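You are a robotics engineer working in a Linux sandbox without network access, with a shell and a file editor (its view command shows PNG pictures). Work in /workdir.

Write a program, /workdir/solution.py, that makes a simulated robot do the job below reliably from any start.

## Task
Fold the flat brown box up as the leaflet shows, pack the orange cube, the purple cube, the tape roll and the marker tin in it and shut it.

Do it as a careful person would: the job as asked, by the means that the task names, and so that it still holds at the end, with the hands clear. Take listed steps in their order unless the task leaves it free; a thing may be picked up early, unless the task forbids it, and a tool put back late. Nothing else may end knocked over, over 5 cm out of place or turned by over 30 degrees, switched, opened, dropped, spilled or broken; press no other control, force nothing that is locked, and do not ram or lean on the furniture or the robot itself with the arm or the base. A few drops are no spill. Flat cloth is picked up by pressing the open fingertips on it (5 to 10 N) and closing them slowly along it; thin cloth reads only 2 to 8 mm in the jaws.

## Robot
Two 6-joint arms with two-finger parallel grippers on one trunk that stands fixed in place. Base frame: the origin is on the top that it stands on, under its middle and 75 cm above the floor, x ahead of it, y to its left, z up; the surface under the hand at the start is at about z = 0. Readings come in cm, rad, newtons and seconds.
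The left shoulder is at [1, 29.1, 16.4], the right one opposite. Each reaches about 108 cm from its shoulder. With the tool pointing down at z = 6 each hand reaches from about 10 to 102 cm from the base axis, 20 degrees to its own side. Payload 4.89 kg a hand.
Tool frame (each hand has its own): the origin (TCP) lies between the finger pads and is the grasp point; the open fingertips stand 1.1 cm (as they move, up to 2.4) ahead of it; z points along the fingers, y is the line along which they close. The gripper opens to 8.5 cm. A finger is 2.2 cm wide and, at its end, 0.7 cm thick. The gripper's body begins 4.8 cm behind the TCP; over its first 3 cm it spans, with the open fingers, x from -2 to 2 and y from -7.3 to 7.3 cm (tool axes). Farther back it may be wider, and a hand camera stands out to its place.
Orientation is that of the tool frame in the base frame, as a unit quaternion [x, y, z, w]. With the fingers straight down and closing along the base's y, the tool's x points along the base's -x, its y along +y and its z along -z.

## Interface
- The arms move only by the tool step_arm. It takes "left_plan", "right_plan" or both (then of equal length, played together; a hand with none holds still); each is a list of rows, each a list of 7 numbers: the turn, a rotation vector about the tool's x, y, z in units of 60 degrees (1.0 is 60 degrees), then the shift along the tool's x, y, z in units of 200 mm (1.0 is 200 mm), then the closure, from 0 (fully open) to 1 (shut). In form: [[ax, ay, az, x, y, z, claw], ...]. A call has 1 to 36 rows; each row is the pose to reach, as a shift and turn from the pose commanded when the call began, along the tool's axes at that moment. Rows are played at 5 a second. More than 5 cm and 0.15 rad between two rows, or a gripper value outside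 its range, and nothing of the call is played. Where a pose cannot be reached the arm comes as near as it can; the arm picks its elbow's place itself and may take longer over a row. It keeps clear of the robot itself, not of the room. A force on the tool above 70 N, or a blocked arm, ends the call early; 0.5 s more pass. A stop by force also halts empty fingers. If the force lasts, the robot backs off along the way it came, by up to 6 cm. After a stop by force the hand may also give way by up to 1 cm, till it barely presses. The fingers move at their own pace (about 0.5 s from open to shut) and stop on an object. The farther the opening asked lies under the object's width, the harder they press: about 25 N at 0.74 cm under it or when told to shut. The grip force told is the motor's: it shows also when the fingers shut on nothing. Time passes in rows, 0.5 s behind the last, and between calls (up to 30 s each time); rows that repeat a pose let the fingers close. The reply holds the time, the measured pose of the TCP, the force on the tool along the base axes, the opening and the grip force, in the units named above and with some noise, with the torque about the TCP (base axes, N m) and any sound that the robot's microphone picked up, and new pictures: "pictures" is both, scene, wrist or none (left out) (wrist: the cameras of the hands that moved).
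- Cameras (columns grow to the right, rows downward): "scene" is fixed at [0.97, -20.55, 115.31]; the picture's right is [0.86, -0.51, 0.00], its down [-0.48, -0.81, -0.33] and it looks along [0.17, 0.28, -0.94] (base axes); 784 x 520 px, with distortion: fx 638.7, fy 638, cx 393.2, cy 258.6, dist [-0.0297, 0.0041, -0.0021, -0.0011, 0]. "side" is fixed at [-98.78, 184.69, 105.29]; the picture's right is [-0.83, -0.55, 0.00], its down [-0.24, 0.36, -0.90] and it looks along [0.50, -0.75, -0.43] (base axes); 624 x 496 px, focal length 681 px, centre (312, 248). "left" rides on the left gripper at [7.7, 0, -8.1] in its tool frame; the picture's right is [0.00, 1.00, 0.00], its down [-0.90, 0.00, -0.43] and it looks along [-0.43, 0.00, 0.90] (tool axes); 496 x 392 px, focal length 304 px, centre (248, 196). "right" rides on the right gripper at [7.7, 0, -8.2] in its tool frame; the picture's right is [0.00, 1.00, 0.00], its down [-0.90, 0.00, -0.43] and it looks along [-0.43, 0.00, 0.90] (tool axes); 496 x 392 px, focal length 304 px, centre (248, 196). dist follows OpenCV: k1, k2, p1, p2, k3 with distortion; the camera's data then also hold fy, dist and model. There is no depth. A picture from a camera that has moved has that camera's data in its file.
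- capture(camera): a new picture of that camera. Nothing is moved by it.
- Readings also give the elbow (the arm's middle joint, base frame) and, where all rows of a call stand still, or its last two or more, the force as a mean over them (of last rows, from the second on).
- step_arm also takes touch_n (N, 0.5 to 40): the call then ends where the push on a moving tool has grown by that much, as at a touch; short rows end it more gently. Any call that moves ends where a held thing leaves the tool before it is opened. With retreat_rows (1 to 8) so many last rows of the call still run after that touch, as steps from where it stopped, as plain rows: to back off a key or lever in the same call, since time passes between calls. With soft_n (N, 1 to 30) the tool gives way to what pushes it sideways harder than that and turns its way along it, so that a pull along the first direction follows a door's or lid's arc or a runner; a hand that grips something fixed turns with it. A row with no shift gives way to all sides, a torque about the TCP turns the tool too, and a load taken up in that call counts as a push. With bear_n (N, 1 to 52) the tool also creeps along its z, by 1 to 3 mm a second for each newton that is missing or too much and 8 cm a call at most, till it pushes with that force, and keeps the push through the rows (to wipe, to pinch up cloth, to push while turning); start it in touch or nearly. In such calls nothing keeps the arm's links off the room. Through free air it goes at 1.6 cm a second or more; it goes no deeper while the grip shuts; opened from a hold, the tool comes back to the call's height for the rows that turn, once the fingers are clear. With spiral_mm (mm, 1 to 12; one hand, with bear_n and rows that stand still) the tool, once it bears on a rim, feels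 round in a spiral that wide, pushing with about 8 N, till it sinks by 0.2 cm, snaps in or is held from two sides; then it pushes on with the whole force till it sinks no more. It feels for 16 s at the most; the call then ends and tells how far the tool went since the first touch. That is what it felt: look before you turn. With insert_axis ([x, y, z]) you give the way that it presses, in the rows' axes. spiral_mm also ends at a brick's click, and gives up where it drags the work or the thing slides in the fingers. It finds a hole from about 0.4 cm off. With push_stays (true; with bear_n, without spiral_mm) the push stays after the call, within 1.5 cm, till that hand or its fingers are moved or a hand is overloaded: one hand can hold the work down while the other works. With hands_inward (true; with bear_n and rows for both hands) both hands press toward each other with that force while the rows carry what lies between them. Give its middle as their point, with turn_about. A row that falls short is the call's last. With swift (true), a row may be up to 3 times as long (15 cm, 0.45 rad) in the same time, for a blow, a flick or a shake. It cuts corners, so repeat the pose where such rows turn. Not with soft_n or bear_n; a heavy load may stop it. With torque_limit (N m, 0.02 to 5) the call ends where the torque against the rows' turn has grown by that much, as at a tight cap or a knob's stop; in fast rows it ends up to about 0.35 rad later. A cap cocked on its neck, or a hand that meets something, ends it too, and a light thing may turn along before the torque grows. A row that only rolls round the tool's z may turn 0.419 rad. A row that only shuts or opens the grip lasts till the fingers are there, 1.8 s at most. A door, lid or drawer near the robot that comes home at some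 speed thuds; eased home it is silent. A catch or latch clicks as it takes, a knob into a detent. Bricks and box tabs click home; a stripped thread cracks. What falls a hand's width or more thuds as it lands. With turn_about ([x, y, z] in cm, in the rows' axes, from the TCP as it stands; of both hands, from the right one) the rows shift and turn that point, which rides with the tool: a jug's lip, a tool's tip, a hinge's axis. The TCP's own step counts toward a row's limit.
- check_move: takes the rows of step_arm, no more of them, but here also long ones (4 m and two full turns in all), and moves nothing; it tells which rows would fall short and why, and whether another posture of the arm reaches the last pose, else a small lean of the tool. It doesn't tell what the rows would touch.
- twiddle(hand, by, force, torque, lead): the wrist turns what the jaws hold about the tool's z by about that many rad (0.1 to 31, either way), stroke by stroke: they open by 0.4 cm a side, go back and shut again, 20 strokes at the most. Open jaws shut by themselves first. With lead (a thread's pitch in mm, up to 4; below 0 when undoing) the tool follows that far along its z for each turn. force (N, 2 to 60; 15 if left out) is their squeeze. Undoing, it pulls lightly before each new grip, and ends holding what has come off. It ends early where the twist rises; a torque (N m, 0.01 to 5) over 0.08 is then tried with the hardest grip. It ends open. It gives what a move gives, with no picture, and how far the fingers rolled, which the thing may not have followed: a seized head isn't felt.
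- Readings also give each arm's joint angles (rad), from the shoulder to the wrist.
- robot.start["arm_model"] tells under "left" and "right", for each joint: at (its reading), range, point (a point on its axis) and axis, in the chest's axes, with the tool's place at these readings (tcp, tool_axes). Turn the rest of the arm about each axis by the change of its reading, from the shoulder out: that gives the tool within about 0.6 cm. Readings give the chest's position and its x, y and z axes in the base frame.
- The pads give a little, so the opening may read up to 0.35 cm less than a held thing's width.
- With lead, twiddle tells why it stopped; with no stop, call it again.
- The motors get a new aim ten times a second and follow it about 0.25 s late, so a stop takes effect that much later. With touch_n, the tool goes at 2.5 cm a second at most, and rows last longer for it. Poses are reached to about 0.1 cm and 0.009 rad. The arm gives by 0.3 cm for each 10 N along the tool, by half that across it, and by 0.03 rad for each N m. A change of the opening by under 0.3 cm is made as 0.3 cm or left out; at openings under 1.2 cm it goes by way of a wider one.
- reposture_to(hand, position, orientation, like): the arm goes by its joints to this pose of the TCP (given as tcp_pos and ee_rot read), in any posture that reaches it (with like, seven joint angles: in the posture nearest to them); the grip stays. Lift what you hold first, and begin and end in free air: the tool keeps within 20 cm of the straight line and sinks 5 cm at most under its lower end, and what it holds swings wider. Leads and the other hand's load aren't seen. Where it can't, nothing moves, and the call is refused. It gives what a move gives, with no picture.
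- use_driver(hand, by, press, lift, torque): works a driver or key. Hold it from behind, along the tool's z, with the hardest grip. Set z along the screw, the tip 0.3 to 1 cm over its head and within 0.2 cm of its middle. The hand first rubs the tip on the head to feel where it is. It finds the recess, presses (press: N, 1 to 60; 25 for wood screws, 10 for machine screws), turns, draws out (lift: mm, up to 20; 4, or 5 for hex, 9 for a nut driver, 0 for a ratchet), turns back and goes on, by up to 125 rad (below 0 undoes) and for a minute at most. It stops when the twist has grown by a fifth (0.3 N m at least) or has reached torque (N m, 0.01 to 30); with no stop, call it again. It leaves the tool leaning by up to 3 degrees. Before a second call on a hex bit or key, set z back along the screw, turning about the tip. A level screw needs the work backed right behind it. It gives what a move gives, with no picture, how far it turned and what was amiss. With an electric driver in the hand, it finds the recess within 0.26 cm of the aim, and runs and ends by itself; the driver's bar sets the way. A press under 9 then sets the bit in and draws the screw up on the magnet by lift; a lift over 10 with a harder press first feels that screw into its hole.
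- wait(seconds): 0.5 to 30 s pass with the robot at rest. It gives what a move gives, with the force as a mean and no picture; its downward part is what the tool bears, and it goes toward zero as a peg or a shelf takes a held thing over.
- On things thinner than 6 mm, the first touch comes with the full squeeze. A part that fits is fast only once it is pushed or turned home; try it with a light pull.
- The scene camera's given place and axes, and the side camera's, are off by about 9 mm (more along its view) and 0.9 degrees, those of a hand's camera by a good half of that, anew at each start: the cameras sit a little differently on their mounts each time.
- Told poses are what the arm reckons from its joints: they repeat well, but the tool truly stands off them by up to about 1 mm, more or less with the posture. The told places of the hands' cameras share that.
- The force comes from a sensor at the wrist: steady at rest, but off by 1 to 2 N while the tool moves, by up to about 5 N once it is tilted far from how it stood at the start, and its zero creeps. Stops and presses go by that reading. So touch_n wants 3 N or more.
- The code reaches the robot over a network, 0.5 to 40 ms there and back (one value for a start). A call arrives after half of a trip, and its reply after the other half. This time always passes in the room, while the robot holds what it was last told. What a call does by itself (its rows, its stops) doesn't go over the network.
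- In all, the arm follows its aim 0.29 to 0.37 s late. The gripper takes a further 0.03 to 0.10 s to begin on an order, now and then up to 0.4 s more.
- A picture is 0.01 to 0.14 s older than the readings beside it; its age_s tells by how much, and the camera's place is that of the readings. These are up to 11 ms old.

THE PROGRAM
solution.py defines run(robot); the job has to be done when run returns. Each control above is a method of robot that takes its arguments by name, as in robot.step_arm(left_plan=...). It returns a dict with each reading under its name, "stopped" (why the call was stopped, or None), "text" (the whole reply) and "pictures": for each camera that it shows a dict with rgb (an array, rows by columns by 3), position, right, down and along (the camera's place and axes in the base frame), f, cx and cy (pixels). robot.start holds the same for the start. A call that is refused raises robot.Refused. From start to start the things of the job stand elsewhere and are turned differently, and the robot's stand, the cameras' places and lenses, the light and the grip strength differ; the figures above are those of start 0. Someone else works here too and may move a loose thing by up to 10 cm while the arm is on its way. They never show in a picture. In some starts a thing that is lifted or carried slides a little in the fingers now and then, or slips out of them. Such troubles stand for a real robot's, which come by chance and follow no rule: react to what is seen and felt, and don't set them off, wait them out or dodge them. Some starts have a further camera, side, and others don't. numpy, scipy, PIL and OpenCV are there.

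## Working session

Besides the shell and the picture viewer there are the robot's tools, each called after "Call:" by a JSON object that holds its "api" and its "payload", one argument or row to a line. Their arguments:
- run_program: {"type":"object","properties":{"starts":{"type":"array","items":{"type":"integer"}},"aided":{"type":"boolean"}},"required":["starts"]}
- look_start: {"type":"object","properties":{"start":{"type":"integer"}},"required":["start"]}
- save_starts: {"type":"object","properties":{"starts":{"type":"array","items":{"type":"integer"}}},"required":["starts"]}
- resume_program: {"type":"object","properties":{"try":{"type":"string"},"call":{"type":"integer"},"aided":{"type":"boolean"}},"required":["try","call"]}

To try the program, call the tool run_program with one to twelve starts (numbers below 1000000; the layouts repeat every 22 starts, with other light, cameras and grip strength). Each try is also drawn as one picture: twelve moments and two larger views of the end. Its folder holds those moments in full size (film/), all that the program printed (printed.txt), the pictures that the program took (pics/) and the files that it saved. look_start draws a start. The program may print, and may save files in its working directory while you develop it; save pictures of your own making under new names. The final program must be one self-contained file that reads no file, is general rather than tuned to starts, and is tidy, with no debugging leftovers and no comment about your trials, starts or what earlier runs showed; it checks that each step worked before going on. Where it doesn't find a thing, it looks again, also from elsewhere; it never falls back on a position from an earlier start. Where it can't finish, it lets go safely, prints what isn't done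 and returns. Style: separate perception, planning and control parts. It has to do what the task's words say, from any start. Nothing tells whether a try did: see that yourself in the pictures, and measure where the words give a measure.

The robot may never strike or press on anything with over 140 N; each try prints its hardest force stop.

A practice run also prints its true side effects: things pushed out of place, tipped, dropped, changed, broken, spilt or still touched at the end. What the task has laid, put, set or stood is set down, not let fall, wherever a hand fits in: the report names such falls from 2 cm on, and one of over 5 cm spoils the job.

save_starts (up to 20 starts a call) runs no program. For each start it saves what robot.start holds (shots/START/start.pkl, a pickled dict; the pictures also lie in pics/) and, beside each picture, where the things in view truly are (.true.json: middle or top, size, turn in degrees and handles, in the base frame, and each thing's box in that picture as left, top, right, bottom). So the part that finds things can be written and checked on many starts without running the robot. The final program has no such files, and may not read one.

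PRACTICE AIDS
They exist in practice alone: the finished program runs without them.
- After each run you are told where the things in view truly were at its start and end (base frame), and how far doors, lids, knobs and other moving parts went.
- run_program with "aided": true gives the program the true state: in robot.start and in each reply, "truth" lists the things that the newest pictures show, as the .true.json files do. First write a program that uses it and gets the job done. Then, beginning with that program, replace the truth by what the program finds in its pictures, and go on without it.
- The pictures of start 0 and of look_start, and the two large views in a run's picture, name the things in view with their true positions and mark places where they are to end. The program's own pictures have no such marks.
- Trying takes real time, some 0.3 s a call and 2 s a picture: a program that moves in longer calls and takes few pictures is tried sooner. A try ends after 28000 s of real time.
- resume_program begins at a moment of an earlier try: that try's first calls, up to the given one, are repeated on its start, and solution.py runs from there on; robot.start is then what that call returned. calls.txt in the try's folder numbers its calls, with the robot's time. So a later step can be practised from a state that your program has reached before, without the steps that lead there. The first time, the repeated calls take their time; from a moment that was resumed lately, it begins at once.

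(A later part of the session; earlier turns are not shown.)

```bash
cd /workdir; sed -n 1,330p src/60_folder.py
```

```text
# ======================================================================================
# Control: getting the hands and the box into place
# ======================================================================================
PARKING = np.array([[pan, lift, elbow, lift + elbow, np.pi / 2, 0.0] for pan in np.arange(-1.8, 1.5, 0.2)
                    for lift, elbow in ((-0.3, 1.75), (-0.5, 1.7), (0.1, 1.3))])


class Bench:
    """The two hands at the box. Points and orientations are given in the box's frame."""

    def __init__(self, arms, scene, eyes):
        self.arms, self.scene, self.eyes = arms, scene, eyes

    def tip(self, hand):
        return apply(np.linalg.inv(self.scene.box), self.arms.tip(hand))

    def unfolded(self, names, least=70):
        return [name for name in names if self.scene.angles[name] < least]

    def direction(self, v):
        return self.scene.box[:3, :3] @ v

    def trace(self, hand, points, R, claw=1.0, finger=0, step=0.8, settle=0, **options):
        """Takes the fingertips through points."""
        claws = np.broadcast_to(claw, len(points))
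        poses = [self.scene.box @ at_tip(p, R, c, finger) for p, c in zip(points, claws)]
        return self.arms.follow(hand, poses, claws, step, settle, **options)

    def release(self, hand):
        if self.arms.pressing[hand]:
            self.arms.withdraw(hand, 7 * Z)

    def step_aside(self, hand, busy, places=()):
        """Parks a hand clear of `busy`, the balls of the other arm's coming poses, and of the box's coming places."""
        arms = self.arms
        self.release(hand)
        parking = np.vstack([arms.joints(hand), PARKING])
        parking[:, 5] = np.clip(parking[0, 5], -2.0, 2.0)
        balls = balls_of(hand, parking, arms.claw[hand])
        rooms = [ball_gaps(balls, GUARD, each, GUARD) for each in [*np.reshape(busy, (-1, len(RADII), 3)), arms.balls(other(hand))]]
        rooms += [clearance(replace(self.scene, box=box), hand, parking, arms.claw[hand]) for box in [self.scene.box, *places]]
        room, effort = np.min(rooms, 0), np.abs(parking - parking[0])[:, :3].sum(1)
        for i in np.argsort(effort - 2 * np.minimum(room, 4))[:6]:
            if room[i] > 0 and (i == 0 or arms.travel(self.scene, hand, parking[i], arms.claw[hand])):
                return
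        raise Failed(f"the {hand} arm has no free way to step aside")

    def bring(self, hand, goal, claw, later=()):
        """Takes a hand to a pose in the base frame. The other arm makes room for it, and for `later` poses."""
        arms = self.arms
        self.release(hand)
        busy = balls_of(hand, joints_for(hand, np.array([goal, *later])), claw)
        crowded = ball_gaps(busy, GUARD, arms.balls(other(hand)), GUARD).min() < 1.0
        if not crowded and arms.travel(self.scene, hand, goal, claw):
            return
        self.step_aside(other(hand), busy)
        if not arms.travel(self.scene, hand, goal, claw):
            self.step_aside(other(hand), balls_of(hand, joint_line(arms.joints(hand), joints_for(hand, goal), 0.3), claw))
            self.reach(hand, goal, claw)

    def reach(self, hand, goal, claw=1.0):
        """Takes a hand to a pose in the base frame while the other stays where it is."""
        if not self.arms.travel(self.scene, hand, goal, claw):
            raise Failed(f"the {hand} hand has no free way to its work")

    def bring_both(self, plan, claw):
        goals = {plan.hand: (self.scene.box @ plan.work[0], claw), other(plan.hand): (self.scene.box @ plan.helps[0][0], 1.0)}
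        apart = lambda hand: ball_gaps(balls_of(hand, joints_for(hand, goals[hand][0]), 1.0), GUARD, self.arms.balls(other(hand)), GUARD)
        for first in sorted(HANDS, key=apart, reverse=True):
            self.bring(first, *goals[first])
            if self.arms.travel(self.scene, other(first), *goals[other(first)]):
                return
        raise Failed("the hands have no free way to their work")

    def back_off(self):
        """After a mishap: sets down what is carried, lets go of the box and lifts both hands."""
        arms = self.arms
        for hand in HANDS:
            self.release(hand)
        for hand in HANDS:
            if arms.carrying[hand]:
                arms.carrying[hand] = False
                if arms.width(hand) > 1.5:
                    arms.feel(hand, -arms.tip(hand)[2] * Z, step=0.4)
            if arms.width(hand) > 0.12 and arms.squeeze(hand) > 3:
                arms.grip(hand, claw_for(arms.width(hand) + 2.0))
            if arms.tip(hand)[2] < 26:
                arms.withdraw(hand, 7 * Z)

    def view(self, points, distances, hands=HANDS, elsewhere=False, shapes=()):
        """Takes one hand's camera to where it has a good view of the points; returns that hand.
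        If it is to look from `elsewhere`, the hand has to turn well away from how it stands."""
        arms = self.arms
        for hand in HANDS:
            self.release(hand)
        for attempt in range(3):
            views = []
            for hand in hands:
                found = plan_views(self.scene, hand, arms.joints(hand), arms.claw[hand], arms.balls(other(hand)),
                                   points, distances, shapes)
                views += [view for view in found if not elsewhere or gap(view[2], arms.pose(hand))[1] > 1.3][:3]
            for merit, hand, goal in sorted(views, key=lambda view: -view[0]):
                if (merit > 0.45 or attempt == 2) and arms.travel(self.scene, hand, goal, arms.claw[hand]):
                    print('   view', hand, round(merit, 2), attempt)
                    return hand
            nearest = sorted(HANDS, key=lambda hand: np.linalg.norm((arms.tip(hand) - points.mean(0))[:2]))[attempt == 0]
            with suppress(Failed):
                self.step_aside(nearest, [np.linspace(points.mean(0), points.mean(0) + 60 * Z, len(RADII))])
        raise Failed("no hand gets a view")

    def inspect(self, *outcomes):
        """Looks at the box, and updates where it lies and which of these sets of crease angles it shows."""
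        angles, sights = self.scene.angles, []
        points = [box_points(angles)[::6]] + [apply(panel_frame(name, angles), edge_points(PANELS[name].outline, 1.5, 0))
                                              for outcome in outcomes[:1] for name in outcome]
        for attempt in range(4):
            hand = self.view(apply(self.scene.box, np.concatenate(points)), (34, 42, 50)[attempt // 2:],
                             elsewhere=attempt > 0, shapes=[{**angles, **outcome} for outcome in outcomes])
            sights = sights[-1:] + [self.eyes.look(hand)]
            if self.eyes.find_box(sights, outcomes):
                return
        raise Failed("the box is not seen as it should be")

    def pin(self, hand, keys, force=40.0):
        """Presses the box down with the shut fingers, from the first key pose at the second."""
        target = self.scene.box @ keys[1]
        self.arms.follow(hand, [shifted(target, 0.8 * Z)], step=1.5)
        if not self.arms.feel(hand, -1.6 * Z):
            raise Failed("there is nothing to press on")
        self.arms.press(hand, force)
        print('   pin', self.tip(hand).round(1), keys[1][:3, 2].round(1), self.arms.force(hand))

    def slide(self, way):
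        """Slides the box along a way, as far as one grip takes it."""
        arms, scene = self.arms, self.scene
        hand, keys, count, claw = plan_slide(scene, way)
        if hand is None:
            raise Failed("no hand can slide the box")
        poses = way[:count] @ keys[1]
        self.step_aside(other(hand), balls_of(hand, joints_for(hand, poses[::3]), claw), way[:count:3])
        self.bring(hand, scene.box @ keys[0], claw)
        if not self.eyes.confirm_box([hand]):
            return
        if claw:
            arms.follow(hand, [scene.box @ keys[1]], step=1.5)
            arms.follow(hand, [arms.aim[hand]] * 3, [claw_for(1.4), claw_for(0.9), 1.0], settle=1)
            if arms.width(hand) < 0.12:
                arms.withdraw(hand, 7 * Z)
                raise Failed("the wall is not between the fingers")
            if arms.follow(hand, [*poses[2::2], poses[-1]], step=2.5, settle=1, touch_n=12.0):
                print('   BUMP', arms.force(hand))
                count = 1 + np.argmin([gap(T, arms.pose(hand))[0] + 15 * gap(T, arms.pose(hand))[1] for T in poses])
            arms.grip(hand, claw)
        else:
            self.drag(hand, way[:count], keys[1])
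        scene.box = way[count - 1]
        arms.withdraw(hand, 7 * Z)

    def drag(self, hand, way, grip):
        """Drags the flat blank by friction; the fingers slip a little, so they go farther than it should."""
        arms = self.arms
        arms.follow(hand, [shifted(self.scene.box @ grip, 0.8 * Z)], step=1.5)
        if not arms.feel(hand, -1.6 * Z):
            raise Failed("there is nothing to press on")
        arms.shift(hand, -0.45 * Z, settle=2)
        sunk = (arms.aim[hand] - way[0] @ grip)[2, 3] * Z
        arms.follow(hand, shifted(way[1:] @ grip, sunk), step=1.5, settle=2)

    def tow(self, way, hand, hold):
        """Takes the box along a way by the lid that a hand holds."""
        self.step_aside(other(hand), balls_of(hand, joints_for(hand, way[::3] @ hold), 1.0), way[::3])
        self.arms.follow(hand, way[1:] @ hold, step=1.2, settle=2)
        self.scene.box = way[-1]

    def make_room(self, strokes_for, holding=None):
        """Moves the box, if need be, to where one of the strokes has room. Returns the plan."""
        scene, goal = self.scene, None
        for _ in range(10):
            strokes, table = strokes_for(), Table(scene, holding)
            plans = [plan_stroke(scene, stroke) for stroke in strokes if table.room_at(scene.box[None], stroke.points)[0] > -0.3]
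            plan = max(filter(None, plans), key=lambda plan: plan.score, default=None)
            if plan is not None and plan.score > 1.0:
                return plan
            table.explore()
            if goal is None or not np.isfinite(table.effort[goal[1]]):
                goal = table.best_of(strokes)
            if plan is not None and plan.room > 0.2 and plan.score > goal[2].score - 0.5:
                return plan
            print('  move to', table.place(goal[1])[:2, 3], yaw_of(table.place(goal[1])).round(), 'for', goal[2].stroke.name, round(goal[2].room, 1))
            if holding:
                self.tow(table.way_to(goal[1]), *holding)
            else:
                self.slide(table.way_to(goal[1]))
                self.inspect()
        raise Failed("the box does not come to a place with room to work")

    def take_up(self, strokes_for, claw=1.0):
        """Makes room for one of the strokes and brings both hands there. Returns the plan."""
        for _ in range(4):
            plan = self.make_room(strokes_for)
            print('plan', plan.stroke.name, plan.hand, round(plan.room, 1), round(plan.score, 1), 'off', plan.offset, 'z', plan.work[0][:3, 2].round(1), 't', round(self.arms.reply['time_s']))
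            self.bring_both(plan, claw)
            if self.eyes.confirm_box(HANDS):
                return plan
            self.inspect()
        raise Failed("the box does not stay where it was seen")


# ======================================================================================
# Control: the folds
# ======================================================================================
class Folder(Bench):
    """Carries out the planned strokes."""

    def find_edge(self, hand, R, edge, outward):
        """Feels for the table beside a flap's edge, then bears on the edge. Returns the fingertips' aim."""
        arms, inward = self.arms, self.direction(-outward)
        if edge[2] > 1.3:
            self.trace(hand, [edge + 2.5 * outward - 0.9 * Z], R, step=2.0)
            return edge + FINGER * outward - 0.9 * Z
        self.trace(hand, [edge * [1, 1, 0] + 1.6 * outward + 0.6 * Z], R, step=2.0, settle=3)
        zero = arms.force(hand)
        on_table = arms.feel(hand, -1.2 * Z)
        if self.tip(hand)[2] > 0.26:
            raise Failed("the card's edge is not where it was seen")
        if edge[2] > 0.3 or not on_table:
            arms.shift(hand, (edge[2] - 0.25 - self.tip(hand)[2]) * Z)
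        arms.feel(hand, 1.7 * inward, 6.0)
        arms.shift(hand, 0.1 * inward - 0.03 * Z, settle=2)
        while (self.tip(hand) - edge) @ outward > -0.3:
            push = arms.force(hand) - zero
            missing = 14.5 + push @ inward + 0.6 * max(push[2], 0)
            print('   edge', self.tip(hand).round(2), (self.scene.box[:3, :3].T @ push).round(1))
            if missing < 1.0:
                return apply(np.linalg.inv(self.scene.box) @ arms.aim[hand], [0, 0, tip_ahead(1.0)])
            arms.shift(hand, min(0.025 * missing + 0.03, 0.2) * inward, settle=2)
        raise Failed("the card's edge is not where it was seen")

    def fold_flap(self, plan, hold):
        """Bears on a flap's edge, so that friction takes it along, folds it over and holds it while the crease sets."""
        hand, name, R = plan.hand, plan.stroke.name, plan.work[0][:3, :3]
        flap, peak, start = FLAPS[name], PEAKS[name.split()[-1]], max(self.scene.angles[name], 0.0)
        self.pin(other(hand), plan.helps[0], 50.0)
        edge = self.find_edge(hand, R, flap_point(flap, plan.offset, *flap.length * heading(start)[:2]), flap.outward)
        swept = [(flap.length - 0.45) * (heading(deg) - heading(start)) for deg in np.arange(start, 101, 5)]
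        point = lambda deg: pressing_point(flap, plan.offset, deg)
        self.trace(hand, [edge + out * flap.outward + up * Z for out, up, _ in swept]
                   + [point(deg) for deg in np.linspace(100, peak, 7)], R)
        self.arms.wait(hold)
        self.eyes.check(self.scene, 'peak', hand)
        clear = flap_point(flap, plan.offset, 4.0 if name == "inner" else 3.0, flap.length - 1.0)
        self.trace(hand, [point(deg) for deg in (peak - 20, 100)] + [clear, clear + 5 * Z], R, step=1.5)
        self.scene.angles[name] = 0.55 * peak

    def fold_ear(self, plan):
        hand, name, R = plan.hand, plan.stroke.name, plan.work[0][:3, :3]
        self.pin(other(hand), plan.helps[0])
        path = ear_path(name, self.scene.angles, R, 16)
        self.trace(hand, path[:1], R, step=2.0, settle=1)
        if self.trace(hand, path[1:], R, touch_n=12.0):
            raise Failed("the ear is caught")
        self.arms.wait(2.5)
        self.scene.angles[name] = 84
        self.eyes.check(self.scene, 'peak', hand)
        self.trace(hand, [*path[-2:7:-1], path[8] + 6 * Z], R, step=1.5)

    def raise_front(self, plan):
        """Bends the inner wall up, takes it between the fingers and pulls the front wall up by it."""
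        hand, R = plan.hand, plan.work[0][:3, :3]
        self.fold_flap(plan, 0.5)
        self.arms.press(other(hand), 25.0)
        self.trace(hand, [(0, -16.2, 9), (0, -16.2, 2.3)], R, 0.25, step=2.0)
        self.trace(hand, [(0, -15.55, 2.3)], R, 1.0, step=0.15, settle=2)
        self.eyes.check(self.scene, 'pinched', hand)
        if self.arms.width(hand) < 0.12:
            raise Failed("the inner wall is not between the fingers")
        arc = [(0, -9.9 - 5.65 * cos, 2.3 + 5.65 * sin) for cos, sin, _ in map(heading, np.linspace(0, 91, 14))]
        self.trace(hand, arc, R)
        self.arms.wait(2.0)
        self.trace(hand, [(0, -11.0, 7.8), (0, -12.5, 8), (0, -12.5, 13)], R, [1.0, 0.1, 0.1], step=1.0)
        self.scene.angles.update(front=47, inner=23)

    def roll_inner(self, plan):
        """Pushes the inner wall over the ears, pinches it to the front wall and presses its tabs home."""
        arms, hand, helper, x, R = self.arms, plan.hand, other(plan.hand), plan.offset, plan.work[0][:3, :3]
        self.pin(helper, plan.helps[0])
        self.trace(hand, [(x, -17, 7.5)], R, step=2.0)
        arc = [(x, -10.2 + 3.4 * sin - 0.5 * cos, 5.6 + 3.0 * cos + 0.3 * sin) for cos, sin, _ in map(heading, range(15, 96, 10))]
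        self.trace(hand, [(x, -12, 8), (x, -10.7, 8.4), *arc], R)
        self.eyes.check(self.scene, 'arc', hand)
        inside, wide = int(np.sign(R[1, 1])), claw_for(5.0)
        self.trace(hand, [(x, -6.2, 6.3)] * 8, R, np.linspace(1, wide, 8), inside)
        self.trace(hand, [(x, -5.6, 4.0), (x, -5.6, 2.0)], R, wide, inside, step=0.4)
        self.eyes.check(self.scene, 'down', hand)
        pinch = lambda widths: self.trace(hand, [(x, -10.1 + max(w, 0.95) / 2, 2.0) for w in widths], R,
                                          [claw_for(w) for w in widths], step=0.2, settle=3)
        pinch((3.5, 2.5, 1.8))
        self.eyes.check(self.scene, 'pinch', hand)
        self.release(helper)
        for width in (1.3, 1.0, 0.7, 0.0):
            pinch((width,))
        self.eyes.check(self.scene, 'pinched', hand)
        self.scene.angles.update(front=90, rim=90, inner=90)
        self.reach(helper, self.scene.box @ plan.helps[1][0])
        self.pin(helper, shifted(plan.helps[1], 0.3 * Z), 46.0)
        for _ in range(3):
            for width in (1.3, 1.0, 0.0):
                arms.grip(hand, claw_for(width))
            self.eyes.check(self.scene, 'ratchet', helper)
        arms.grip(hand, claw_for(3.0))
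        self.release(helper)
        arms.withdraw(hand, 9 * Z)

    def ride(self, plan):
        """Bears on the lid's far edge with the inside of the rear finger and so swings the lid up and over.
        Returns the hand's orientation without the lean that the ride adds."""
        arms, hand, box = self.arms, plan.hand, self.scene.box
        points, leans = riding_way(self.scene.angles)
        R = turn(X, leans[0]) @ plan.work[0][:3, :3]
        poses = np.array([box @ riding_pose(R, point + plan.offset * X, lean) for point, lean in zip(points, leans)])
        self.pin(other(hand), plan.helps[0])
        arms.follow(hand, [box @ plan.work[1]], step=2.0, settle=1)
        if not arms.feel(hand, -0.7 * Z):
            droop = np.interp(apply(box, points[0])[0], [TABLE_REAR - 20, TABLE_REAR - 9], [1.0, -0.05])
            arms.shift(hand, -droop * Z)
        arms.shift(hand, self.direction(-2.0 * Y), step=0.5, settle=1)
        t=arms.feel(hand, self.direction(-1.6 * Y), 5.0); print('   bears',t,box[:3,:3].T@(arms.aim[hand]-poses[0])[:3,3])
        fading = np.clip(1.5 - np.arange(len(poses)) / 10, 0, 1)[:, None]
        self.eyes.check(self.scene, 'on', hand)
        arms.follow(hand, shifted(poses, fading * ((arms.aim[hand] - poses[0])[:3, 3] + self.direction(-0.05 * Y))), step=1.5, settle=2)
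```

```bash
cd /workdir; sed -n 331,500p src/60_folder.py; cat src/70_job.py dev/dbg.py
```

```text
        self.eyes.check(self.scene, 'ridden', hand)
        return R

    def take_lid(self, plan):
        """Squeezes the flap to the upright lid, which folds it. Returns the hand's orientation."""
        arms, hand, rest = self.arms, plan.hand, dict(self.scene.angles)
        R = self.ride(plan)
        self.scene.angles["lid"] = max(rest["lid"], 50 - rest["back"])
        arms.press(other(hand), 25.0)
        for deg, depth, lean, width in SQUEEZING:
            goal = self.scene.box @ riding_pose(R, behind_lid(rest, deg, depth) + plan.offset * X, lean, width)
            arms.follow(hand, [goal], claw_for(width), step=0.4, settle=2)
            if arms.width(hand) > width + 0.7:
                raise Failed("the flap does not fold between the fingers")
        for _ in range(3):
            arms.grip(hand, 1.0)
            print('   grip', arms.width(hand), arms.squeeze(hand))
            if arms.squeeze(hand) > 12:
                break
            arms.grip(hand, claw_for(1.3))
        self.check_lid(hand)
        return R

    def check_lid(self, holder):
        if not 0.45 < self.arms.width(holder) < 1.6:
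            raise Failed("the lid is not between the fingers")

    def fold_back_and_wings(self, plan):
        """Stands the back wall up by the lid, and keeps hold of the lid while the other hand folds its wings."""
        arms, scene, hand, hold = self.arms, self.scene, plan.hand, plan.work[-1]
        backs = np.arange(82, scene.angles["back"] * 1.3, -6)[::-1]
        R = self.take_lid(plan)
        try:
            arms.follow(hand, [scene.box @ raising_pose(R, plan.offset, back) for back in backs], step=0.7)
            arms.wait(8.0)
            self.eyes.check(self.scene, 'back up', hand)
            arms.follow(hand, [scene.box @ raising_pose(R, plan.offset, 66), scene.box @ hold], step=0.7)
            scene.angles.update(HELD)
            self.release(other(hand))
            hold = shifted(hold, 0.5 * Z)
            arms.follow(hand, [scene.box @ hold], step=0.5)
            self.eyes.check(self.scene, 'held', hand)
            while wings := self.unfolded(WINGS):
                self.check_lid(hand)
                strokes = [wing_stroke(name, scene.angles, hand, hold) for name in wings]
                self.fold_wing(self.make_room(lambda: strokes, (hand, hold)))
            arms.shift(hand, -0.8 * Z, step=0.3)
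            arms.grip(hand, claw_for(3.0))
            arms.withdraw(hand, 6 * Z)
        finally:
            scene.angles.update(LET_GO)

    def fold_wing(self, plan):
        """Folds a wing of the held lid. The push twists the lid in its grip and pries that open,
        so the holding hand turns against it by as much as its opening tells."""
        arms, holder, name, keys = self.arms, plan.hand, plan.stroke.name, plan.helps[0]
        hand, sign, R = other(holder), SIGN[name.split()[0]], keys[0][:3, :3]
        print('wing', name, round(plan.room, 1), round(plan.score, 1), 't', round(self.arms.reply['time_s']))
        grip, held, width, peak = self.tip(holder), arms.aim[holder], arms.width(holder), PEAKS["wing"]
        point, pivot, twist = lambda deg: wing_point(sign, R, grip, deg), arms.tip(holder), 0.0
        self.reach(hand, self.scene.box @ keys[0])
        self.check_lid(holder)
        self.trace(hand, [point(-25)], R, step=1.5, settle=2)
        zero, stages = arms.force(hand), (-25, 10, 22, 33, 44, 56, 72, 90, peak)
        for start, end in zip(stages, stages[1:]):
            shares = np.minimum(np.arange(1, (end - start) // 6 + 4) / ((end - start) // 6 + 1), 1)
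            pried = np.degrees(np.clip(arms.width(holder) - width, 0, 0.7) / 2.2)
            wanted = (pried + 4.0) * np.interp(end, [0, 30, 56, 90], [0, 1, 1, 0])
            arms.play(hand, [(self.scene.box @ at_tip(point(start + share * (end - start)), R), 1.0) for share in shares],
                      [(hinge(pivot, Z, sign * (twist + share * (wanted - twist))) @ held, 1.0) for share in shares])
            twist = wanted
            print('      ', end, round(twist, 1), arms.width(holder), end='')
        arms.follow(holder, [held], step=0.5)
        arms.wait(5.0)
        self.eyes.check(self.scene, 'wing', hand); print('   wing push', np.linalg.norm(arms.force(hand) - zero).round(1))
        self.scene.angles[name] = 86
        self.trace(hand, [*map(point, range(peak - 15, 70, -15)), point(75) + [3 * sign, -3, 2]], R, step=1.5)

    def shut(self, plan):
        """Pushes the lid up and over from behind, and presses it in."""
        arms, hand, x, R, angles = self.arms, plan.hand, plan.offset, plan.work[0][:3, :3], self.scene.angles
        arms.follow(other(hand), [self.scene.box @ plan.helps[0][1]], step=1.5)
        arms.follow(hand, [self.scene.box @ plan.work[1]], step=2.0)
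        way = lambda *stages: [shutting_point(R, x, *stage) for a, b in zip(stages, stages[1:]) for stage in np.linspace(a, b, 5)[1:]]
        self.trace(hand, way((angles["back"] - 15, angles["lid"], 14), *SHUTTING[:3]), R, step=1.5)
        self.eyes.check(self.scene, 'low', hand)
        jammed = self.trace(hand, way(*SHUTTING[2:4]), R, touch_n=12)
        self.eyes.check(self.scene, 'up', hand)
        jammed = jammed or self.trace(hand, way(*SHUTTING[3:5]), R, touch_n=12)
        self.eyes.check(self.scene, 'half', hand)
        if jammed or self.trace(hand, way(*SHUTTING[4:]), R, touch_n=12):
            raise Failed("the lid is caught")
        arms.wait(4.0)
        self.eyes.check(self.scene, 'shut', hand)
        arms.withdraw(hand, 7 * Z)
        arms.withdraw(other(hand), self.direction([0, -2, 7]))


# ======================================================================================
# Control: the packing
# ======================================================================================
class Packer(Bench):
    """Carries the goods into the box."""

    def take(self, plan):
        """Takes a good up where it is seen from just above."""
        arms, scene, hand, name = self.arms, self.scene, plan.hand, plan.stroke.name
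        width, planned = GOODS[name].width, scene.goods[name]
        self.bring(hand, plan.offset[0], claw_for(width + 2.5), scene.box @ plan.work)
        if not self.eyes.find_good([self.eyes.look(hand)], name, planned, 1.5) or gap(planned, scene.goods[name])[1] > 0.3:
            raise Failed(f"the {name} is no longer where it was seen")
        grasp = scene.goods[name] @ np.linalg.inv(planned) @ plan.offset[1]
        arms.follow(hand, [shifted(grasp, 4.5 * Z)], step=1.5)
        if arms.follow(hand, [grasp], step=0.45, settle=1, touch_n=6.0):
            raise Failed(f"the fingers do not pass the {name}")
        arms.grip(hand, 1.0)
        print('   took', name, arms.width(hand), arms.squeeze(hand), arms.force(hand))
        if abs(arms.width(hand) - width) > 0.7:
            arms.grip(hand, claw_for(width + 2.5))
            raise Failed(f"the {name} is not between the fingers")
        scene.forget(name)
        arms.carrying[hand] = True
        arms.shift(hand, 9 * Z, step=1.5)

    def put(self, plan):
        """Sets the held good down in the box."""
        arms, scene, hand, name = self.arms, self.scene, plan.hand, plan.stroke.name
        width = GOODS[name].width
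        self.bring(hand, scene.box @ plan.work[0], 1.0)
        if not self.eyes.confirm_box([hand]):
            self.inspect()
            self.bring(hand, scene.box @ plan.work[0], 1.0)
        if abs(arms.width(hand) - width) > 0.7:
            raise Failed(f"the {name} slipped out of the fingers")
        arms.follow(hand, [scene.box @ shifted(plan.work[1], 2.0 * Z)], step=1.5, settle=1)
        arms.feel(hand, -2.6 * Z, 4.0, 0.2)
        print('   put', name, self.tip(hand), arms.width(hand), arms.force(hand))
        arms.carrying[hand] = False
        arms.grip(hand, claw_for(width + 1.2))
        spot = planar(*arms.tip(hand)[:2], 0)
        arms.withdraw(hand, 9 * Z)
        if not self.eyes.find_good([self.eyes.look(hand)], name, spot, 5):
            raise Failed(f"the {name} is not where it was set down")

    def search(self, name, near):
        """Looks for a good near a pose, then in the box and on the tray, then all over the table."""
        self.scene.forget(name)
        wide = [planar(x, y, 0) for y in (0, -30, 30, -60, 60) for x in (15, 42)]
        for k, place in enumerate([near, self.scene.box, self.scene.tray, near, *wide]):
            with suppress(Failed):
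                hand = self.view(apply(place, ring(11.0, 2.0, 12)), (28, 36), elsewhere=k == 3)
                if self.eyes.find_good([self.eyes.look(hand)], name, place, 20):
                    return
        raise Failed(f"the {name} is nowhere to be seen")

    def count_goods(self):
        """Makes sure that all goods lie in the box."""
        sight = self.eyes.look(self.view(apply(self.scene.box, ring(9.0, 2.0, 12, True)), (28, 36)))
        for name in [name for name in GOODS if not self.eyes.find_good([sight], name, self.scene.box, 11)]:
            self.search(name, self.scene.box)


# ======================================================================================
# The job
# ======================================================================================
# Two rounds of survey poses for the left hand: x, y, the camera's side, and the wrist's lean toward the robot.
SURVEYS = [[(30, 25, 0, 0), (38, 30, 180, 10), (28, 48, 90, 0), (26, 62, 90, 0), (30, 60, 0, 0), (24, 22, 270, 0)],
           [(30, 15, 45, 0), (34, 18, 180, 15), (36, 35, 0, 0), (40, 55, 180, 5), (22, 72, 0, 0), (30, 45, 270, 0)]]
SURVEY_HEIGHT = 42.0

# For each stroke, the crease angles that it should leave, then those that it leaves when it goes wrong halfway.
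OUTCOMES = {**{name: [{name: 84}] for name in SIDES + EARS},
            "inner": [{"front": 47, "rim": 2, "inner": 23}, {"front": 0, "rim": 2, "inner": 65}],
            "roll": [{"front": 90, "rim": 90, "inner": 90}, {"front": 60, "rim": 30, "inner": 70}],
            "flap": [{"flap": 60}],
            "lid": [{**LET_GO, "right wing": right, "left wing": left} for right, left in product((86, 0), repeat=2)]
            + [{"back": 0, "lid": 50}],
            "shut": [{"back": 90, "lid": 90}, {"back": 70, "lid": 50}]}


class Job(Folder, Packer):
    """The steps of the job, each checked and repeated if it did not work."""

    def survey(self):
        """Looks over the table and finds the things of the job."""
        arms, scene, eyes = self.arms, self.scene, self.eyes
        for hand in HANDS:
            arms.shift(hand, (SURVEY_HEIGHT + 2 - arms.pose(hand)[2, 3]) * Z)
        for spots in SURVEYS:
            sights = []
            for hand, (x, y, facing, lean) in product(HANDS, spots):
                side = -MIRROR[hand]
                if arms.travel(scene, hand, pose((x, side * y, SURVEY_HEIGHT), upright(side * facing, lean, 180)), 0.0):
                    sights.append(eyes.look(hand))
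            if eyes.find_furniture(sights):
                break
        else:
            raise Failed("the flat box, its leaflet and the tray were not all found")
        unseen = [name for name in GOODS if not eyes.find_good(sights, name, scene.tray, 16)]
        for name in unseen:
            self.search(name, scene.tray)
        blank = apply(scene.box, box_points(scene.angles)[::4])
        for hand, again in product(HANDS, (False, True)):
            with suppress(Failed):
                sights.append(eyes.look(self.view(blank, (34, 40), [hand], again)))
        if not eyes.find_furniture(sights):
            self.inspect()

    def work(self, todo, stroke_for, act, claw=1.0):
        """Makes strokes, and looks at what each did, until `todo` names none."""
        angles, trouble = self.scene.angles, "it does not stay folded"
        for _ in range(len(todo()) + 3):
            if not todo():
                break
            before, name = dict(angles), todo()[0]
            try:
                plan = self.take_up(lambda: [stroke_for(each, angles) for each in todo()], claw)
                name = plan.stroke.name
                act(plan)
            except Failed as error:
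                trouble = error
                print('RETRY', error)
                self.back_off()
            outcomes = OUTCOMES[name]
            self.inspect(*outcomes, *[{key: before[key] for key in outcome} for outcome in outcomes[:1]])
        if todo():
            raise Failed(f"{todo()[0]}: {trouble}")

    def fold_body(self):
        self.work(lambda: self.unfolded(SIDES), flap_stroke, lambda plan: self.fold_flap(plan, 6.0))
        self.work(lambda: self.unfolded(EARS), ear_stroke, self.fold_ear)
        self.work(lambda: ["inner"] * len(self.unfolded(["front"], 30)), flap_stroke, self.raise_front)
        self.work(lambda: ["roll"] * bool(self.unfolded(["front", "rim"], 80)), roll_stroke, self.roll_inner)

    def fold_lid(self):
        self.work(lambda: self.unfolded(["flap"], 40), flap_stroke, lambda plan: self.fold_flap(plan, 3.0))
        self.work(lambda: ["lid"] * bool(self.unfolded(WINGS)), lid_stroke, self.fold_back_and_wings, claw_for(RIDING_WIDTH))

    def pack(self):
        scene = self.scene
        for _ in range(12):
            if not scene.goods:
                self.count_goods()
            if not scene.goods:
                break
            name = next(name for name in GOODS if name in scene.goods)
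            near = scene.goods[name]
            try:
                plan = self.make_room(lambda: [pack_stroke(scene, name)])
                print('pack', name, plan.hand, round(plan.room, 1), round(plan.score, 1), 't', round(self.arms.reply['time_s']))
                self.take(plan)
                self.put(plan)
            except Failed as error:
                print('RETRY', error)
                near = next((self.arms.pose(hand) for hand in HANDS if self.arms.carrying[hand]), near)
                self.back_off()
                self.search(name, planar(*near[:2, 3], 0))
        if len(scene.packed) < len(GOODS):
            raise Failed("not in the box: " + ", ".join(name for name in GOODS if name not in scene.packed))

    def close(self):
        self.work(lambda: ["shut"] * bool(self.unfolded(["back", "lid"], 80)), shut_stroke, self.shut)


def run(robot):
    arms, scene = Arms(robot), Scene()
    job = Job(arms, scene, Eyes(robot, arms, scene))
    steps = [("find the things", job.survey), ("fold the box's walls", job.fold_body), ("fold its lid", job.fold_lid),
             ("pack the goods", job.pack), ("shut the box", job.close)]
    for done, (_, step) in enumerate(steps):
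        try:
            step()
        except Failed as error:
            with suppress(Failed):
                job.back_off()
            print(f"Stopped, because {error}. Not done:", "; ".join(name for name, _ in steps[done:]))
            return
    print("The box is folded, packed and shut.")


# ---- development harness ----
import pickle,time
np.set_printoptions(precision=2,suppress=True,linewidth=200)
NAMES={'front wall':'front','wall top':'rim','inner wall':'inner','back wall':'back','lid flap':'flap','right lid wing':'right wing','left lid wing':'left wing'}
def short(n): return n.replace('right ','R').replace('left ','L').replace('front ear','FE').replace('back ear','BE')
class Spy:
    def __init__(s,robot): s.r=robot; s.start=robot.start; s.Refused=robot.Refused; s.last=None; s.n=0; s.keys=set(robot.start)
    def __getattr__(s,name):
        def call(**k):
            r=getattr(s.r,name)(**k); s.n+=1; s.last=r
            for key in r:
                if key not in s.keys and not re.search('taken|stops so far|mean force|still pressing|joints allow|truth|stopped|picture',key): print('   KEY',s.n,key,r[key])
            for line in r['text'].split('\n'):
                if re.search('click|thud|sound|heard|crack',line): print('   SOUND',s.n,line[:200])
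            return r
        return call
LOG=[]; LAST={}
def report(eyes,tag):
    seen={}; sc=eyes.scene
    for t in eyes.robot.last.get('truth') or []:
        n=t['name']
        if n=='flat brown box' and sc.box is not None:
            d=np.linalg.inv(planar(*t['centre'][:2],t['yaw']))@sc.box; seen['err']=(round(float(d[0,3]),1),round(float(d[1,3]),1),round(float(yaw_of(d))),t['tilt'])
        elif n.startswith('flat brown') and 'now' in t: seen[short(NAMES.get(n[15:],n[15:]))]=t['now']
    ch={k:v for k,v in seen.items() if type(v)==tuple or abs(v-LAST.get(k,0))>1.5}; LAST.update(ch)
    if ch: print('      T',tag,' '.join(f'{k}={v}' for k,v in sorted(ch.items())))
def spied(name):
    f=getattr(Eyes,name)
    def g(s,*a,**k):
        out=f(s,*a,**k); sc=s.scene
        if name=='look':
            p=dict(s.robot.last['pictures'][a[0]]); p['rgb']=cv2.imencode('.jpg',p['rgb'],[cv2.IMWRITE_JPEG_QUALITY,97,cv2.IMWRITE_JPEG_SAMPLING_FACTOR,cv2.IMWRITE_JPEG_SAMPLING_FACTOR_444])[1]
            import sys; LOG.append(dict(tag=sys._getframe(1).f_code.co_name,call=s.robot.n,hand=a[0],pic=p,truth=s.robot.last.get('truth'),box=sc.box,angles=dict(sc.angles),leaflet=sc.leaflet,tray=sc.tray,goods=dict(sc.goods),packed=dict(sc.packed),mounts=dict(s.mounts),neutral=dict(s.neutral),clutter=sc.clutter.distances<0,carrying=dict(s.arms.carrying),reply={k:v for k,v in s.arms.reply.items() if k not in('pictures','text','truth','arm_model')},claw=dict(s.arms.claw)))
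        else:
            if name!='confirm_box' or not out: print('     =',name,out,'call',s.robot.n,'log',len(LOG)-1,sc.box is not None and (sc.box[:2,3].round(1).tolist(),round(yaw_of(sc.box))))
            report(s,name)
        return out
    setattr(Eyes,name,g)
for _n in ('look','find_box','confirm_box','find_furniture'): spied(_n)
def check(s,sc,tag='',h=None):
    box=sc.box; print('  ',tag,apply(np.linalg.inv(box),s.arms.tip(h)).round(1),'F',(box[:3,:3].T@s.arms.force(h)).round(1),'w',s.arms.width(h),'call',s.robot.n)
    if 'truth' in s.robot.start and tag in CHECKS: s.look(h); report(s,tag)
CHECKS=('ratchet','ridden','back up','held','wing','shut','on')
Eyes.check=check
_run=run
def run(robot):
    t0=time.time()
    try: _run(Spy(robot))
    finally: pickle.dump(LOG,open('log.pkl','wb')); print('real',time.time()-t0)
```

```bash
cd /workdir; cat src/20_perception.py
```

```text
# ======================================================================================
# Perception: pictures
# ======================================================================================
POST_BALLS = np.concatenate([np.linspace([*a, radius], [*b, radius], 2 + int(np.linalg.norm(np.subtract(b, a)) / 2.5))
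                             for a, b, radius in POST])


def hidden_by(eye, points, balls, radii):
    """Which points lie behind some ball as seen from each eye."""
    rays, offsets = points - eye[..., None, :], balls - eye[..., None, :]
    lengths = np.linalg.norm(rays, axis=-1)[..., None]
    along = rays @ np.swapaxes(offsets, -1, -2) / lengths
    aside = (offsets ** 2).sum(-1)[..., None, :] - along ** 2
    return ((aside < radii ** 2) & (along > 2.5) & (along < lengths)).any(-1)


def grown(mask, pixels):
    """A mask grown, or shrunk, by so many pixels."""
    disc = cv2.getStructuringElement(cv2.MORPH_ELLIPSE, (2 * abs(pixels) + 1,) * 2)
    return (cv2.dilate if pixels > 0 else cv2.erode)(mask.astype(np.uint8), disc) > 0


class Sight:
    """A picture from a hand's camera: its pose, its colours against the table's, and what the robot hides."""

    def __init__(self, hand, picture, mount, arm_balls, neutral=None):
        self.hand, rgb = hand, picture["rgb"]
        self.pose = pose(picture["position"], np.column_stack([picture[k] for k in ("right", "down", "along")])) @ mount
        self.f, self.centre = picture["f"], np.array([picture["cx"], picture["cy"]], np.float32)
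        if picture.get("dist") is not None:
            lens = lambda fy: np.array([[self.f, 0, self.centre[0]], [0, fy, self.centre[1]], [0, 0, 1]])
            rgb = cv2.undistort(rgb, lens(picture["fy"]), np.array(picture["dist"], float), None, lens(self.f))
        self.hidden = self.robot_mask(rgb.shape[:2], arm_balls)
        red, green, blue = np.moveaxis(np.log(cv2.GaussianBlur(rgb.astype(np.float32), (0, 0), 0.8) + 4), -1, 0)
        light, tints = (red + green + blue) / 3, np.array([red - blue, green - (red + blue) / 2])
        white = np.percentile(light[~self.hidden], 85)
        self.neutral = np.median(tints[:, ~self.hidden & (light > white - 0.1)], 1) if neutral is None else neutral
        self.light, (self.warmth, self.greenness) = light - white, tints - self.neutral[:, None, None]

    def robot_mask(self, shape, arm_balls):
        rows, columns = np.mgrid[1.5:shape[0]:4, 1.5:shape[1]:4]
        rays = np.stack([columns - self.centre[0], rows - self.centre[1], self.f + 0 * rows], -1).reshape(-1, 3)
        balls = np.concatenate([*arm_balls, POST_BALLS[:, :3]])
        radii = np.concatenate([RADII + 0.3 + 0.7 * ~GRIPPER] * len(arm_balls) + [POST_BALLS[:, 3] + 1.0])
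        mask = hidden_by(self.pose[:3, 3], apply(self.pose, rays), balls, radii).reshape(rows.shape)
        return grown(cv2.resize(mask.astype(np.uint8), shape[::-1], interpolation=cv2.INTER_NEAREST), 4)

    def local(self, points):
        return (points - self.pose[:3, 3]) @ self.pose[:3, :3]

    def pixels(self, local):
        return local[..., :2] * (self.f / np.maximum(local[..., 2:], 0.5)) + self.centre

    def read(self, image, pixels):
        """The image's values at some pixels; zero beyond its border."""
        padded, at = np.pad(image, 1), np.clip(pixels + 1.5, 0, np.add(image.shape[::-1], 1)).astype(int)
        return padded[at[..., 1], at[..., 0]]

    def shadow(self, solids):
        """The mask that some convex solids cover, each given by points on its edges."""
        mask = np.zeros(self.hidden.shape, np.uint8)
        for points in map(self.local, solids):
            points = points[points[:, 2] > 2]
            if len(points) > 2:
                cv2.fillConvexPoly(mask, cv2.convexHull((4 * self.pixels(points)).round().astype(np.int32)), 1, shift=2)
        return mask > 0

    def evidence(self, mask, unknown=False):
        """+1 where the mask holds, -1 where it does not, and 0 where that cannot be seen."""
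        return (2 * mask.astype(np.float32) - 1) * ~(self.hidden | unknown)


# ======================================================================================
# Perception: finding things by their colours
# ======================================================================================
# A pattern is a set of points on and around a thing, each with a sign: whether its colour shows there.
# A perfect match counts 1; `least` is what a match must count.
Pattern = namedtuple("Pattern", "points signs colour least")


def ring(radii, z, count, square=False):
    """Points on an ellipse or a rectangle."""
    around = np.array([heading(deg)[:2] for deg in np.linspace(0, 360, count, endpoint=False)])
    around = np.clip(around * 1.5, -1, 1) if square else around
    return np.column_stack([around * radii, np.full(count, z)])


def pattern(on, off, colour, least):
    on, off = np.concatenate(on), np.concatenate(off)
    return Pattern(np.concatenate([on, off]), np.repeat([1 / len(on), -1 / len(off)], [len(on), len(off)]) / 2, colour, least)


def leaflet_pattern():
    """The leaflet's four pictures in full brown."""
    board = np.array([-Y, LEAFLET_UP, LEAFLET_FACE])
    prints = [(-9.8, 4.7, 5.2, 3.3), (10.5, 4.5, 3.8, 3.7), (-15.1, 21.6, 4.0, 1.5), (15.6, 14.3, 4.0, 2.1)]
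    rings = lambda wider: [(ring(np.add(half, wider), 0, 12) + [u, v, 0]) @ board for u, v, *half in prints]
    return pattern(rings(-1.0), rings(1.2), lambda sight: sight.warmth > 0.3, 0.5)


def cube_pattern(colour):
    return pattern([ring(1.55, 3.4, 24, True)], [ring(1.0, 3.4, 16, True), ring(2.2, 3.4, 8, True)], colour, 0.4)


PATTERNS = {
    "leaflet": leaflet_pattern(),
    "tray": pattern([ring(TRAY_SIZE / 2 - 1.2, 0.8, 36, True)], [ring(TRAY_SIZE / 2 + 1.5, 0.8, 36, True)],
                    lambda sight: (sight.warmth < -0.12) & (sight.light < -0.4), 0.6),
    "orange cube": cube_pattern(lambda sight: sight.warmth - 2 * sight.greenness > 0.8),
    "purple cube": cube_pattern(lambda sight: (sight.greenness < -0.17) & (sight.warmth < 0.1)),
    "tape roll": pattern([ring(2.1, 1.9, 16), ring(1.8, 1.9, 16)], [ring(1.1, 1.9, 16), ring(3.0, 1.9, 16)],
                         lambda sight: sight.warmth < -0.6, 0.4),
    "marker tin": pattern([ring(2.1, 2.9, 16), ring(1.4, 2.9, 16)], [ring(2.9, 2.9, 16), ring(3.4, 2.9, 16)],
                          lambda sight: (sight.light > -0.5) & (np.abs(sight.warmth) < 0.17), 0.62),
}


def lattice_scores(sights, images, points, signs, frame, axes):
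    """How well signed points agree with the sights' evidence in each pose of a lattice (x, y, yaw) about a frame."""
    offsets = np.stack(np.meshgrid(axes[0], axes[1], [0], indexing="ij"), -1).reshape(-1, 1, 3)
    scores = np.zeros((len(offsets), len(axes[2])))
    for (sight, image), (k, yaw) in product(zip(sights, images), enumerate(axes[2])):
        turned = sight.local(apply(frame, points @ turn(Z, yaw).T)).astype(np.float32)
        scores[:, k] += sight.read(image, sight.pixels(turned + (offsets @ sight.pose[:3, :3]).astype(np.float32))) @ signs
    return scores.reshape([len(axis) for axis in axes])


def best_poses(sights, images, points, signs, frame, spans, steps, count=1):
    """The poses at the highest peaks of those scores."""
    axes = [step * np.arange(-(span // step), span // step + 1) for span, step in zip(spans, steps)]
    scores = lattice_scores(sights, images, points, signs, frame, axes)
    peaks = np.argwhere(scores == ndimage.maximum_filter(scores, 5))
    peaks = peaks[np.argsort(-scores[tuple(peaks.T)], kind="stable")[:count]]
    return [shifted(frame, [axes[0][i], axes[1][j], 0]) @ planar(0, 0, axes[2][k]) for i, j, k in peaks]


def find_pattern(sights, name, frame, spans, steps):
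    """The pose of a thing near a frame, judged by the sights that show that place; None if it is not there."""
    points, signs, colour, least = PATTERNS[name]
    images, best = [sight.evidence(colour(sight)) for sight in sights], (None, least)
    soft = lambda cm: [cv2.GaussianBlur(image, (0, 0), cm * sight.f / sight.pose[2, 3]) for sight, image in zip(sights, images)]
    for rough in best_poses(sights, soft(steps[0] / 4), points, signs, frame, spans, steps, 3):
        fine = best_poses(sights, soft(steps[0] / 4), points, signs, rough, np.minimum(spans, steps), np.divide(steps, 5))[0]
        values = np.array([sight.read(image, sight.pixels(sight.local(apply(fine, points)))) for sight, image in zip(sights, images)])
        seen = np.abs(values) @ np.abs(signs)
        match = (values @ signs)[seen > 0.6].sum() / max(seen[seen > 0.6].sum(), 0.8)
        best = max(best, (fine, match), key=lambda entry: entry[1])
    print('   pattern', name, round(best[1], 2))
    return best[0]


# ======================================================================================
# Perception: the box, by its outline against the table
# ======================================================================================
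SLABS = {name: np.concatenate([edge_points(panel.outline, 3.0, z) for z in (0, CARD)]) for name, panel in PANELS.items()}
Outline = namedtuple("Outline", "sight evidence distance")
Fit = namedtuple("Fit", "box angles mounts agreement length overlap")


def lineage(name):
    return [name] + lineage(PANELS[name].parent) if name else []


def card_outline(sight, leaflet):
    """Where a sight shows card, and each pixel's signed distance from the card's edge."""
    card = grown(grown(sight.warmth > 0.17, 1), -1)
    unknown = sight.hidden | (sight.shadow([apply(leaflet, LEAFLET_SOLID)]) if leaflet is not None else False)
    card = card[tuple(ndimage.distance_transform_edt(unknown, return_distances=False, return_indices=True))]
    depth = lambda mask: np.clip(cv2.distanceTransform(mask.astype(np.uint8), cv2.DIST_L2, 5) - 0.5, 0, 300)
    return Outline(sight, sight.evidence(card, unknown), cv2.GaussianBlur(depth(~card) - depth(card), (0, 0), 1.0))


def rim_misfits(outline, slabs):
    """Points on the model's outline in a sight: their places, their panels' numbers, the normals of the planes
    that graze them from the camera, how far they lie outside the card that is seen, and a pixel's size there."""
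    sight, edges = outline.sight, [np.zeros((0, 7))]
    for number, corners in enumerate(map(sight.local, slabs)):
        corners = corners[corners[:, 2] > 2]
        if len(corners) > 2:
            hull = corners[cv2.convexHull(sight.pixels(corners).astype(np.float32), returnPoints=False)[:, 0]]
            edges.append(np.column_stack([hull, np.roll(hull, -1, 0) - hull, np.full(len(hull), number)]))
    starts, sides, panels = np.split(np.concatenate(edges), [3, 6], 1)
    planes, counts = np.cross(sides, starts), (np.linalg.norm(sides, axis=1) / 0.5).round().astype(int)
    planes /= np.linalg.norm(planes[:, :2], axis=1, keepdims=True) + 1e-9
    edge = np.repeat(np.arange(len(starts)), counts)
    points = starts[edge] + sides[edge] * ((np.arange(len(edge)) - (np.cumsum(counts) - counts)[edge] + 0.5) / counts[edge])[:, None]
    kept = np.ones(len(edge), bool)
    for probes, depth in ((points, 0.03), (points + 0.5 * planes[edge] * [1, 1, 0], 0.0)):
        kept &= sight.read(outline.evidence, sight.pixels(probes)) != 0
        kept &= (np.maximum.reduceat(probes @ planes.T, np.unique(panels, return_index=True)[1], 1) > -depth).all(1)
    points, edge, scale = points[kept], edge[kept], points[kept, 2] / sight.f
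    misfits = ndimage.map_coordinates(outline.distance, sight.pixels(points).T[::-1], order=1, mode="nearest") * scale
    return apply(sight.pose, points), panels[edge, 0].astype(int), planes[edge] @ sight.pose[:3, :3].T, misfits, scale


def fit_box(outlines, box, angles, spreads, sway=10.0, loose_mounts=False):
    """Fits the box's outline to what is seen. Its pose may change by about `sway`, the creases in `spreads` by
    about so many degrees, and the hand cameras' mounts if they are loose. The card's edge may seem a little off."""
    names, told = list(spreads), [outline.sight.pose for outline in outlines]
    carried = np.array([[name in lineage(panel) for name in names] for panel in PANELS], float)
    priors = np.array([sway, sway, 3 * sway, 0.7, *spreads.values()] + [0.5 if loose_mounts else 1e-6] * 12)
    x, rad = np.zeros(len(priors)), np.pi / 180
    for reach in (3.0, 3.0, 2.0, 1.5, 1.0, 0.7, 0.5, 0.4, 0.3, 0.25, 0.2, 0.2, 0.2):
        placed = shifted(box, [*x[:2], 0]) @ planar(0, 0, x[2])
        bent = {**angles, **{name: angles[name] + change for name, change in zip(names, x[4:])}}
        mounts = {hand: pose(m[:3], Rotation.from_rotvec(rad * m[3:]).as_matrix()) for hand, m in zip(HANDS, x[-12:].reshape(2, 6))}
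        frames = {name: placed @ panel_frame(name, bent) for name in PANELS}
        slabs, rows, misfits = [apply(frames[name], SLABS[name]) for name in PANELS], [], []
        for outline, start in zip(outlines, told):
            eye = outline.sight.pose = start @ mounts[outline.sight.hand]
            points, panels, normals, misfit, scale = rim_misfits(outline, slabs)
            about = lambda point: rad * np.cross(points - point, normals)
            creases = [about(apply(frames[name], PANELS[name].point)) @ frames[name][:3, :3] @ PANELS[name].axis for name in names]
            camera = -np.column_stack([normals @ eye[:3, :3], about(eye[:3, 3]) @ eye[:3, :3]])
            rows.append(np.column_stack([normals[:, :2], about(placed[:3, 3])[:, 2], scale,
                                         np.reshape(creases, (len(names), len(points))).T * carried[panels],
                                         *(camera * (outline.sight.hand == hand) for hand in HANDS)]))
            misfits.append(misfit + scale * x[3])
        rows, misfits = np.concatenate(rows), np.concatenate(misfits)
        weighted = rows.T / (1 + (misfits / reach) ** 2) ** 2 / max(0.3, reach) ** 2
        x -= np.linalg.solve(weighted @ rows + np.diag(priors ** -2), weighted @ misfits + x / priors ** 2)
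    overlap = sum(outline.evidence[outline.sight.shadow(slabs)].sum() for outline in outlines)
    for outline, start in zip(outlines, told):
        outline.sight.pose = start
    card = sum((outline.evidence > 0).sum() for outline in outlines)
    return Fit(placed, bent, mounts, (np.abs(misfits) < 0.35).sum() / max(len(misfits), 1), len(misfits) / 2, overlap / max(card, 1))


def box_candidates(outlines, angles, frame, spans, count):
    """Poses near a frame in which the box would cover much of the card that is seen."""
    points = np.concatenate([apply(panel_frame(name, angles), edge_points(middle + share * (panel.outline - middle), 5.0, CARD))
                             for name, panel in PANELS.items() for middle in [panel.outline.mean(0)]
                             for share in ((0.85, 0.4) if name in ("floor", "lid") else (0.6,))])
    return best_poses([outline.sight for outline in outlines], [outline.evidence for outline in outlines],
                      points, np.ones(len(points)), frame, spans, (2, 2, 8), count)


# ======================================================================================
# Perception: whatever else stands on the table
# ======================================================================================
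class Clutter:
    """A map of the table's taken cells. What stands on them counts as `height` tall."""
    XS, YS = np.arange(-20.0, 100), np.arange(-110.0, 110)

    def __init__(self, taken, height):
        self.height, self.distances = height, np.minimum(ndimage.distance_transform_edt(~taken), 99.0) - 0.5

    def distance(self, points):
        cells = np.moveaxis(points[..., :2] - [self.XS[0], self.YS[0]], -1, 0).reshape(2, -1)
        aside = ndimage.map_coordinates(self.distances, cells, order=1, mode="nearest").reshape(points.shape[:-1])
        above = points[..., 2] - self.height
        return np.where(above > 0, np.hypot(np.maximum(aside, 0), above), aside)


GROUND = np.stack(np.meshgrid(Clutter.XS, Clutter.YS, [0.0], indexing="ij"), -1)[:, :, 0]


def find_clutter(sights, known):
    """Maps the places that sharp edges enclose in most sights of them. `known` are solids that explain theirs."""
    taken, seen = np.zeros((2, *GROUND.shape[:2]))
    for sight in sights:
        light = cv2.GaussianBlur(np.maximum(sight.light, -1.5), (0, 0), 1.2)
        unknown = sight.hidden | grown(sight.shadow(known), 9)
        tape = grown((sight.warmth < -0.6) & (sight.light > -1.2), 7)
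        things = ((np.hypot(*np.gradient(light)) > 0.035) | (light < -1.3)) & ~unknown & ~tape
        things = ndimage.binary_fill_holes(grown(things, 5))
        local = sight.local(GROUND)
        weight = sight.read(~unknown, sight.pixels(local)) * (sight.pose[2, 3] / np.linalg.norm(local, axis=-1)) ** 4
        taken, seen = taken + weight * sight.read(things, sight.pixels(local)), seen + weight
    clear_of_robot = (GROUND[..., 0] > TABLE_REAR + 3) & (rod_distance(GROUND, footprints(9.0)) > 4.5)
    return Clutter((taken > 0.6 * seen) & (seen > 0.05) & clear_of_robot, 9.0)
```

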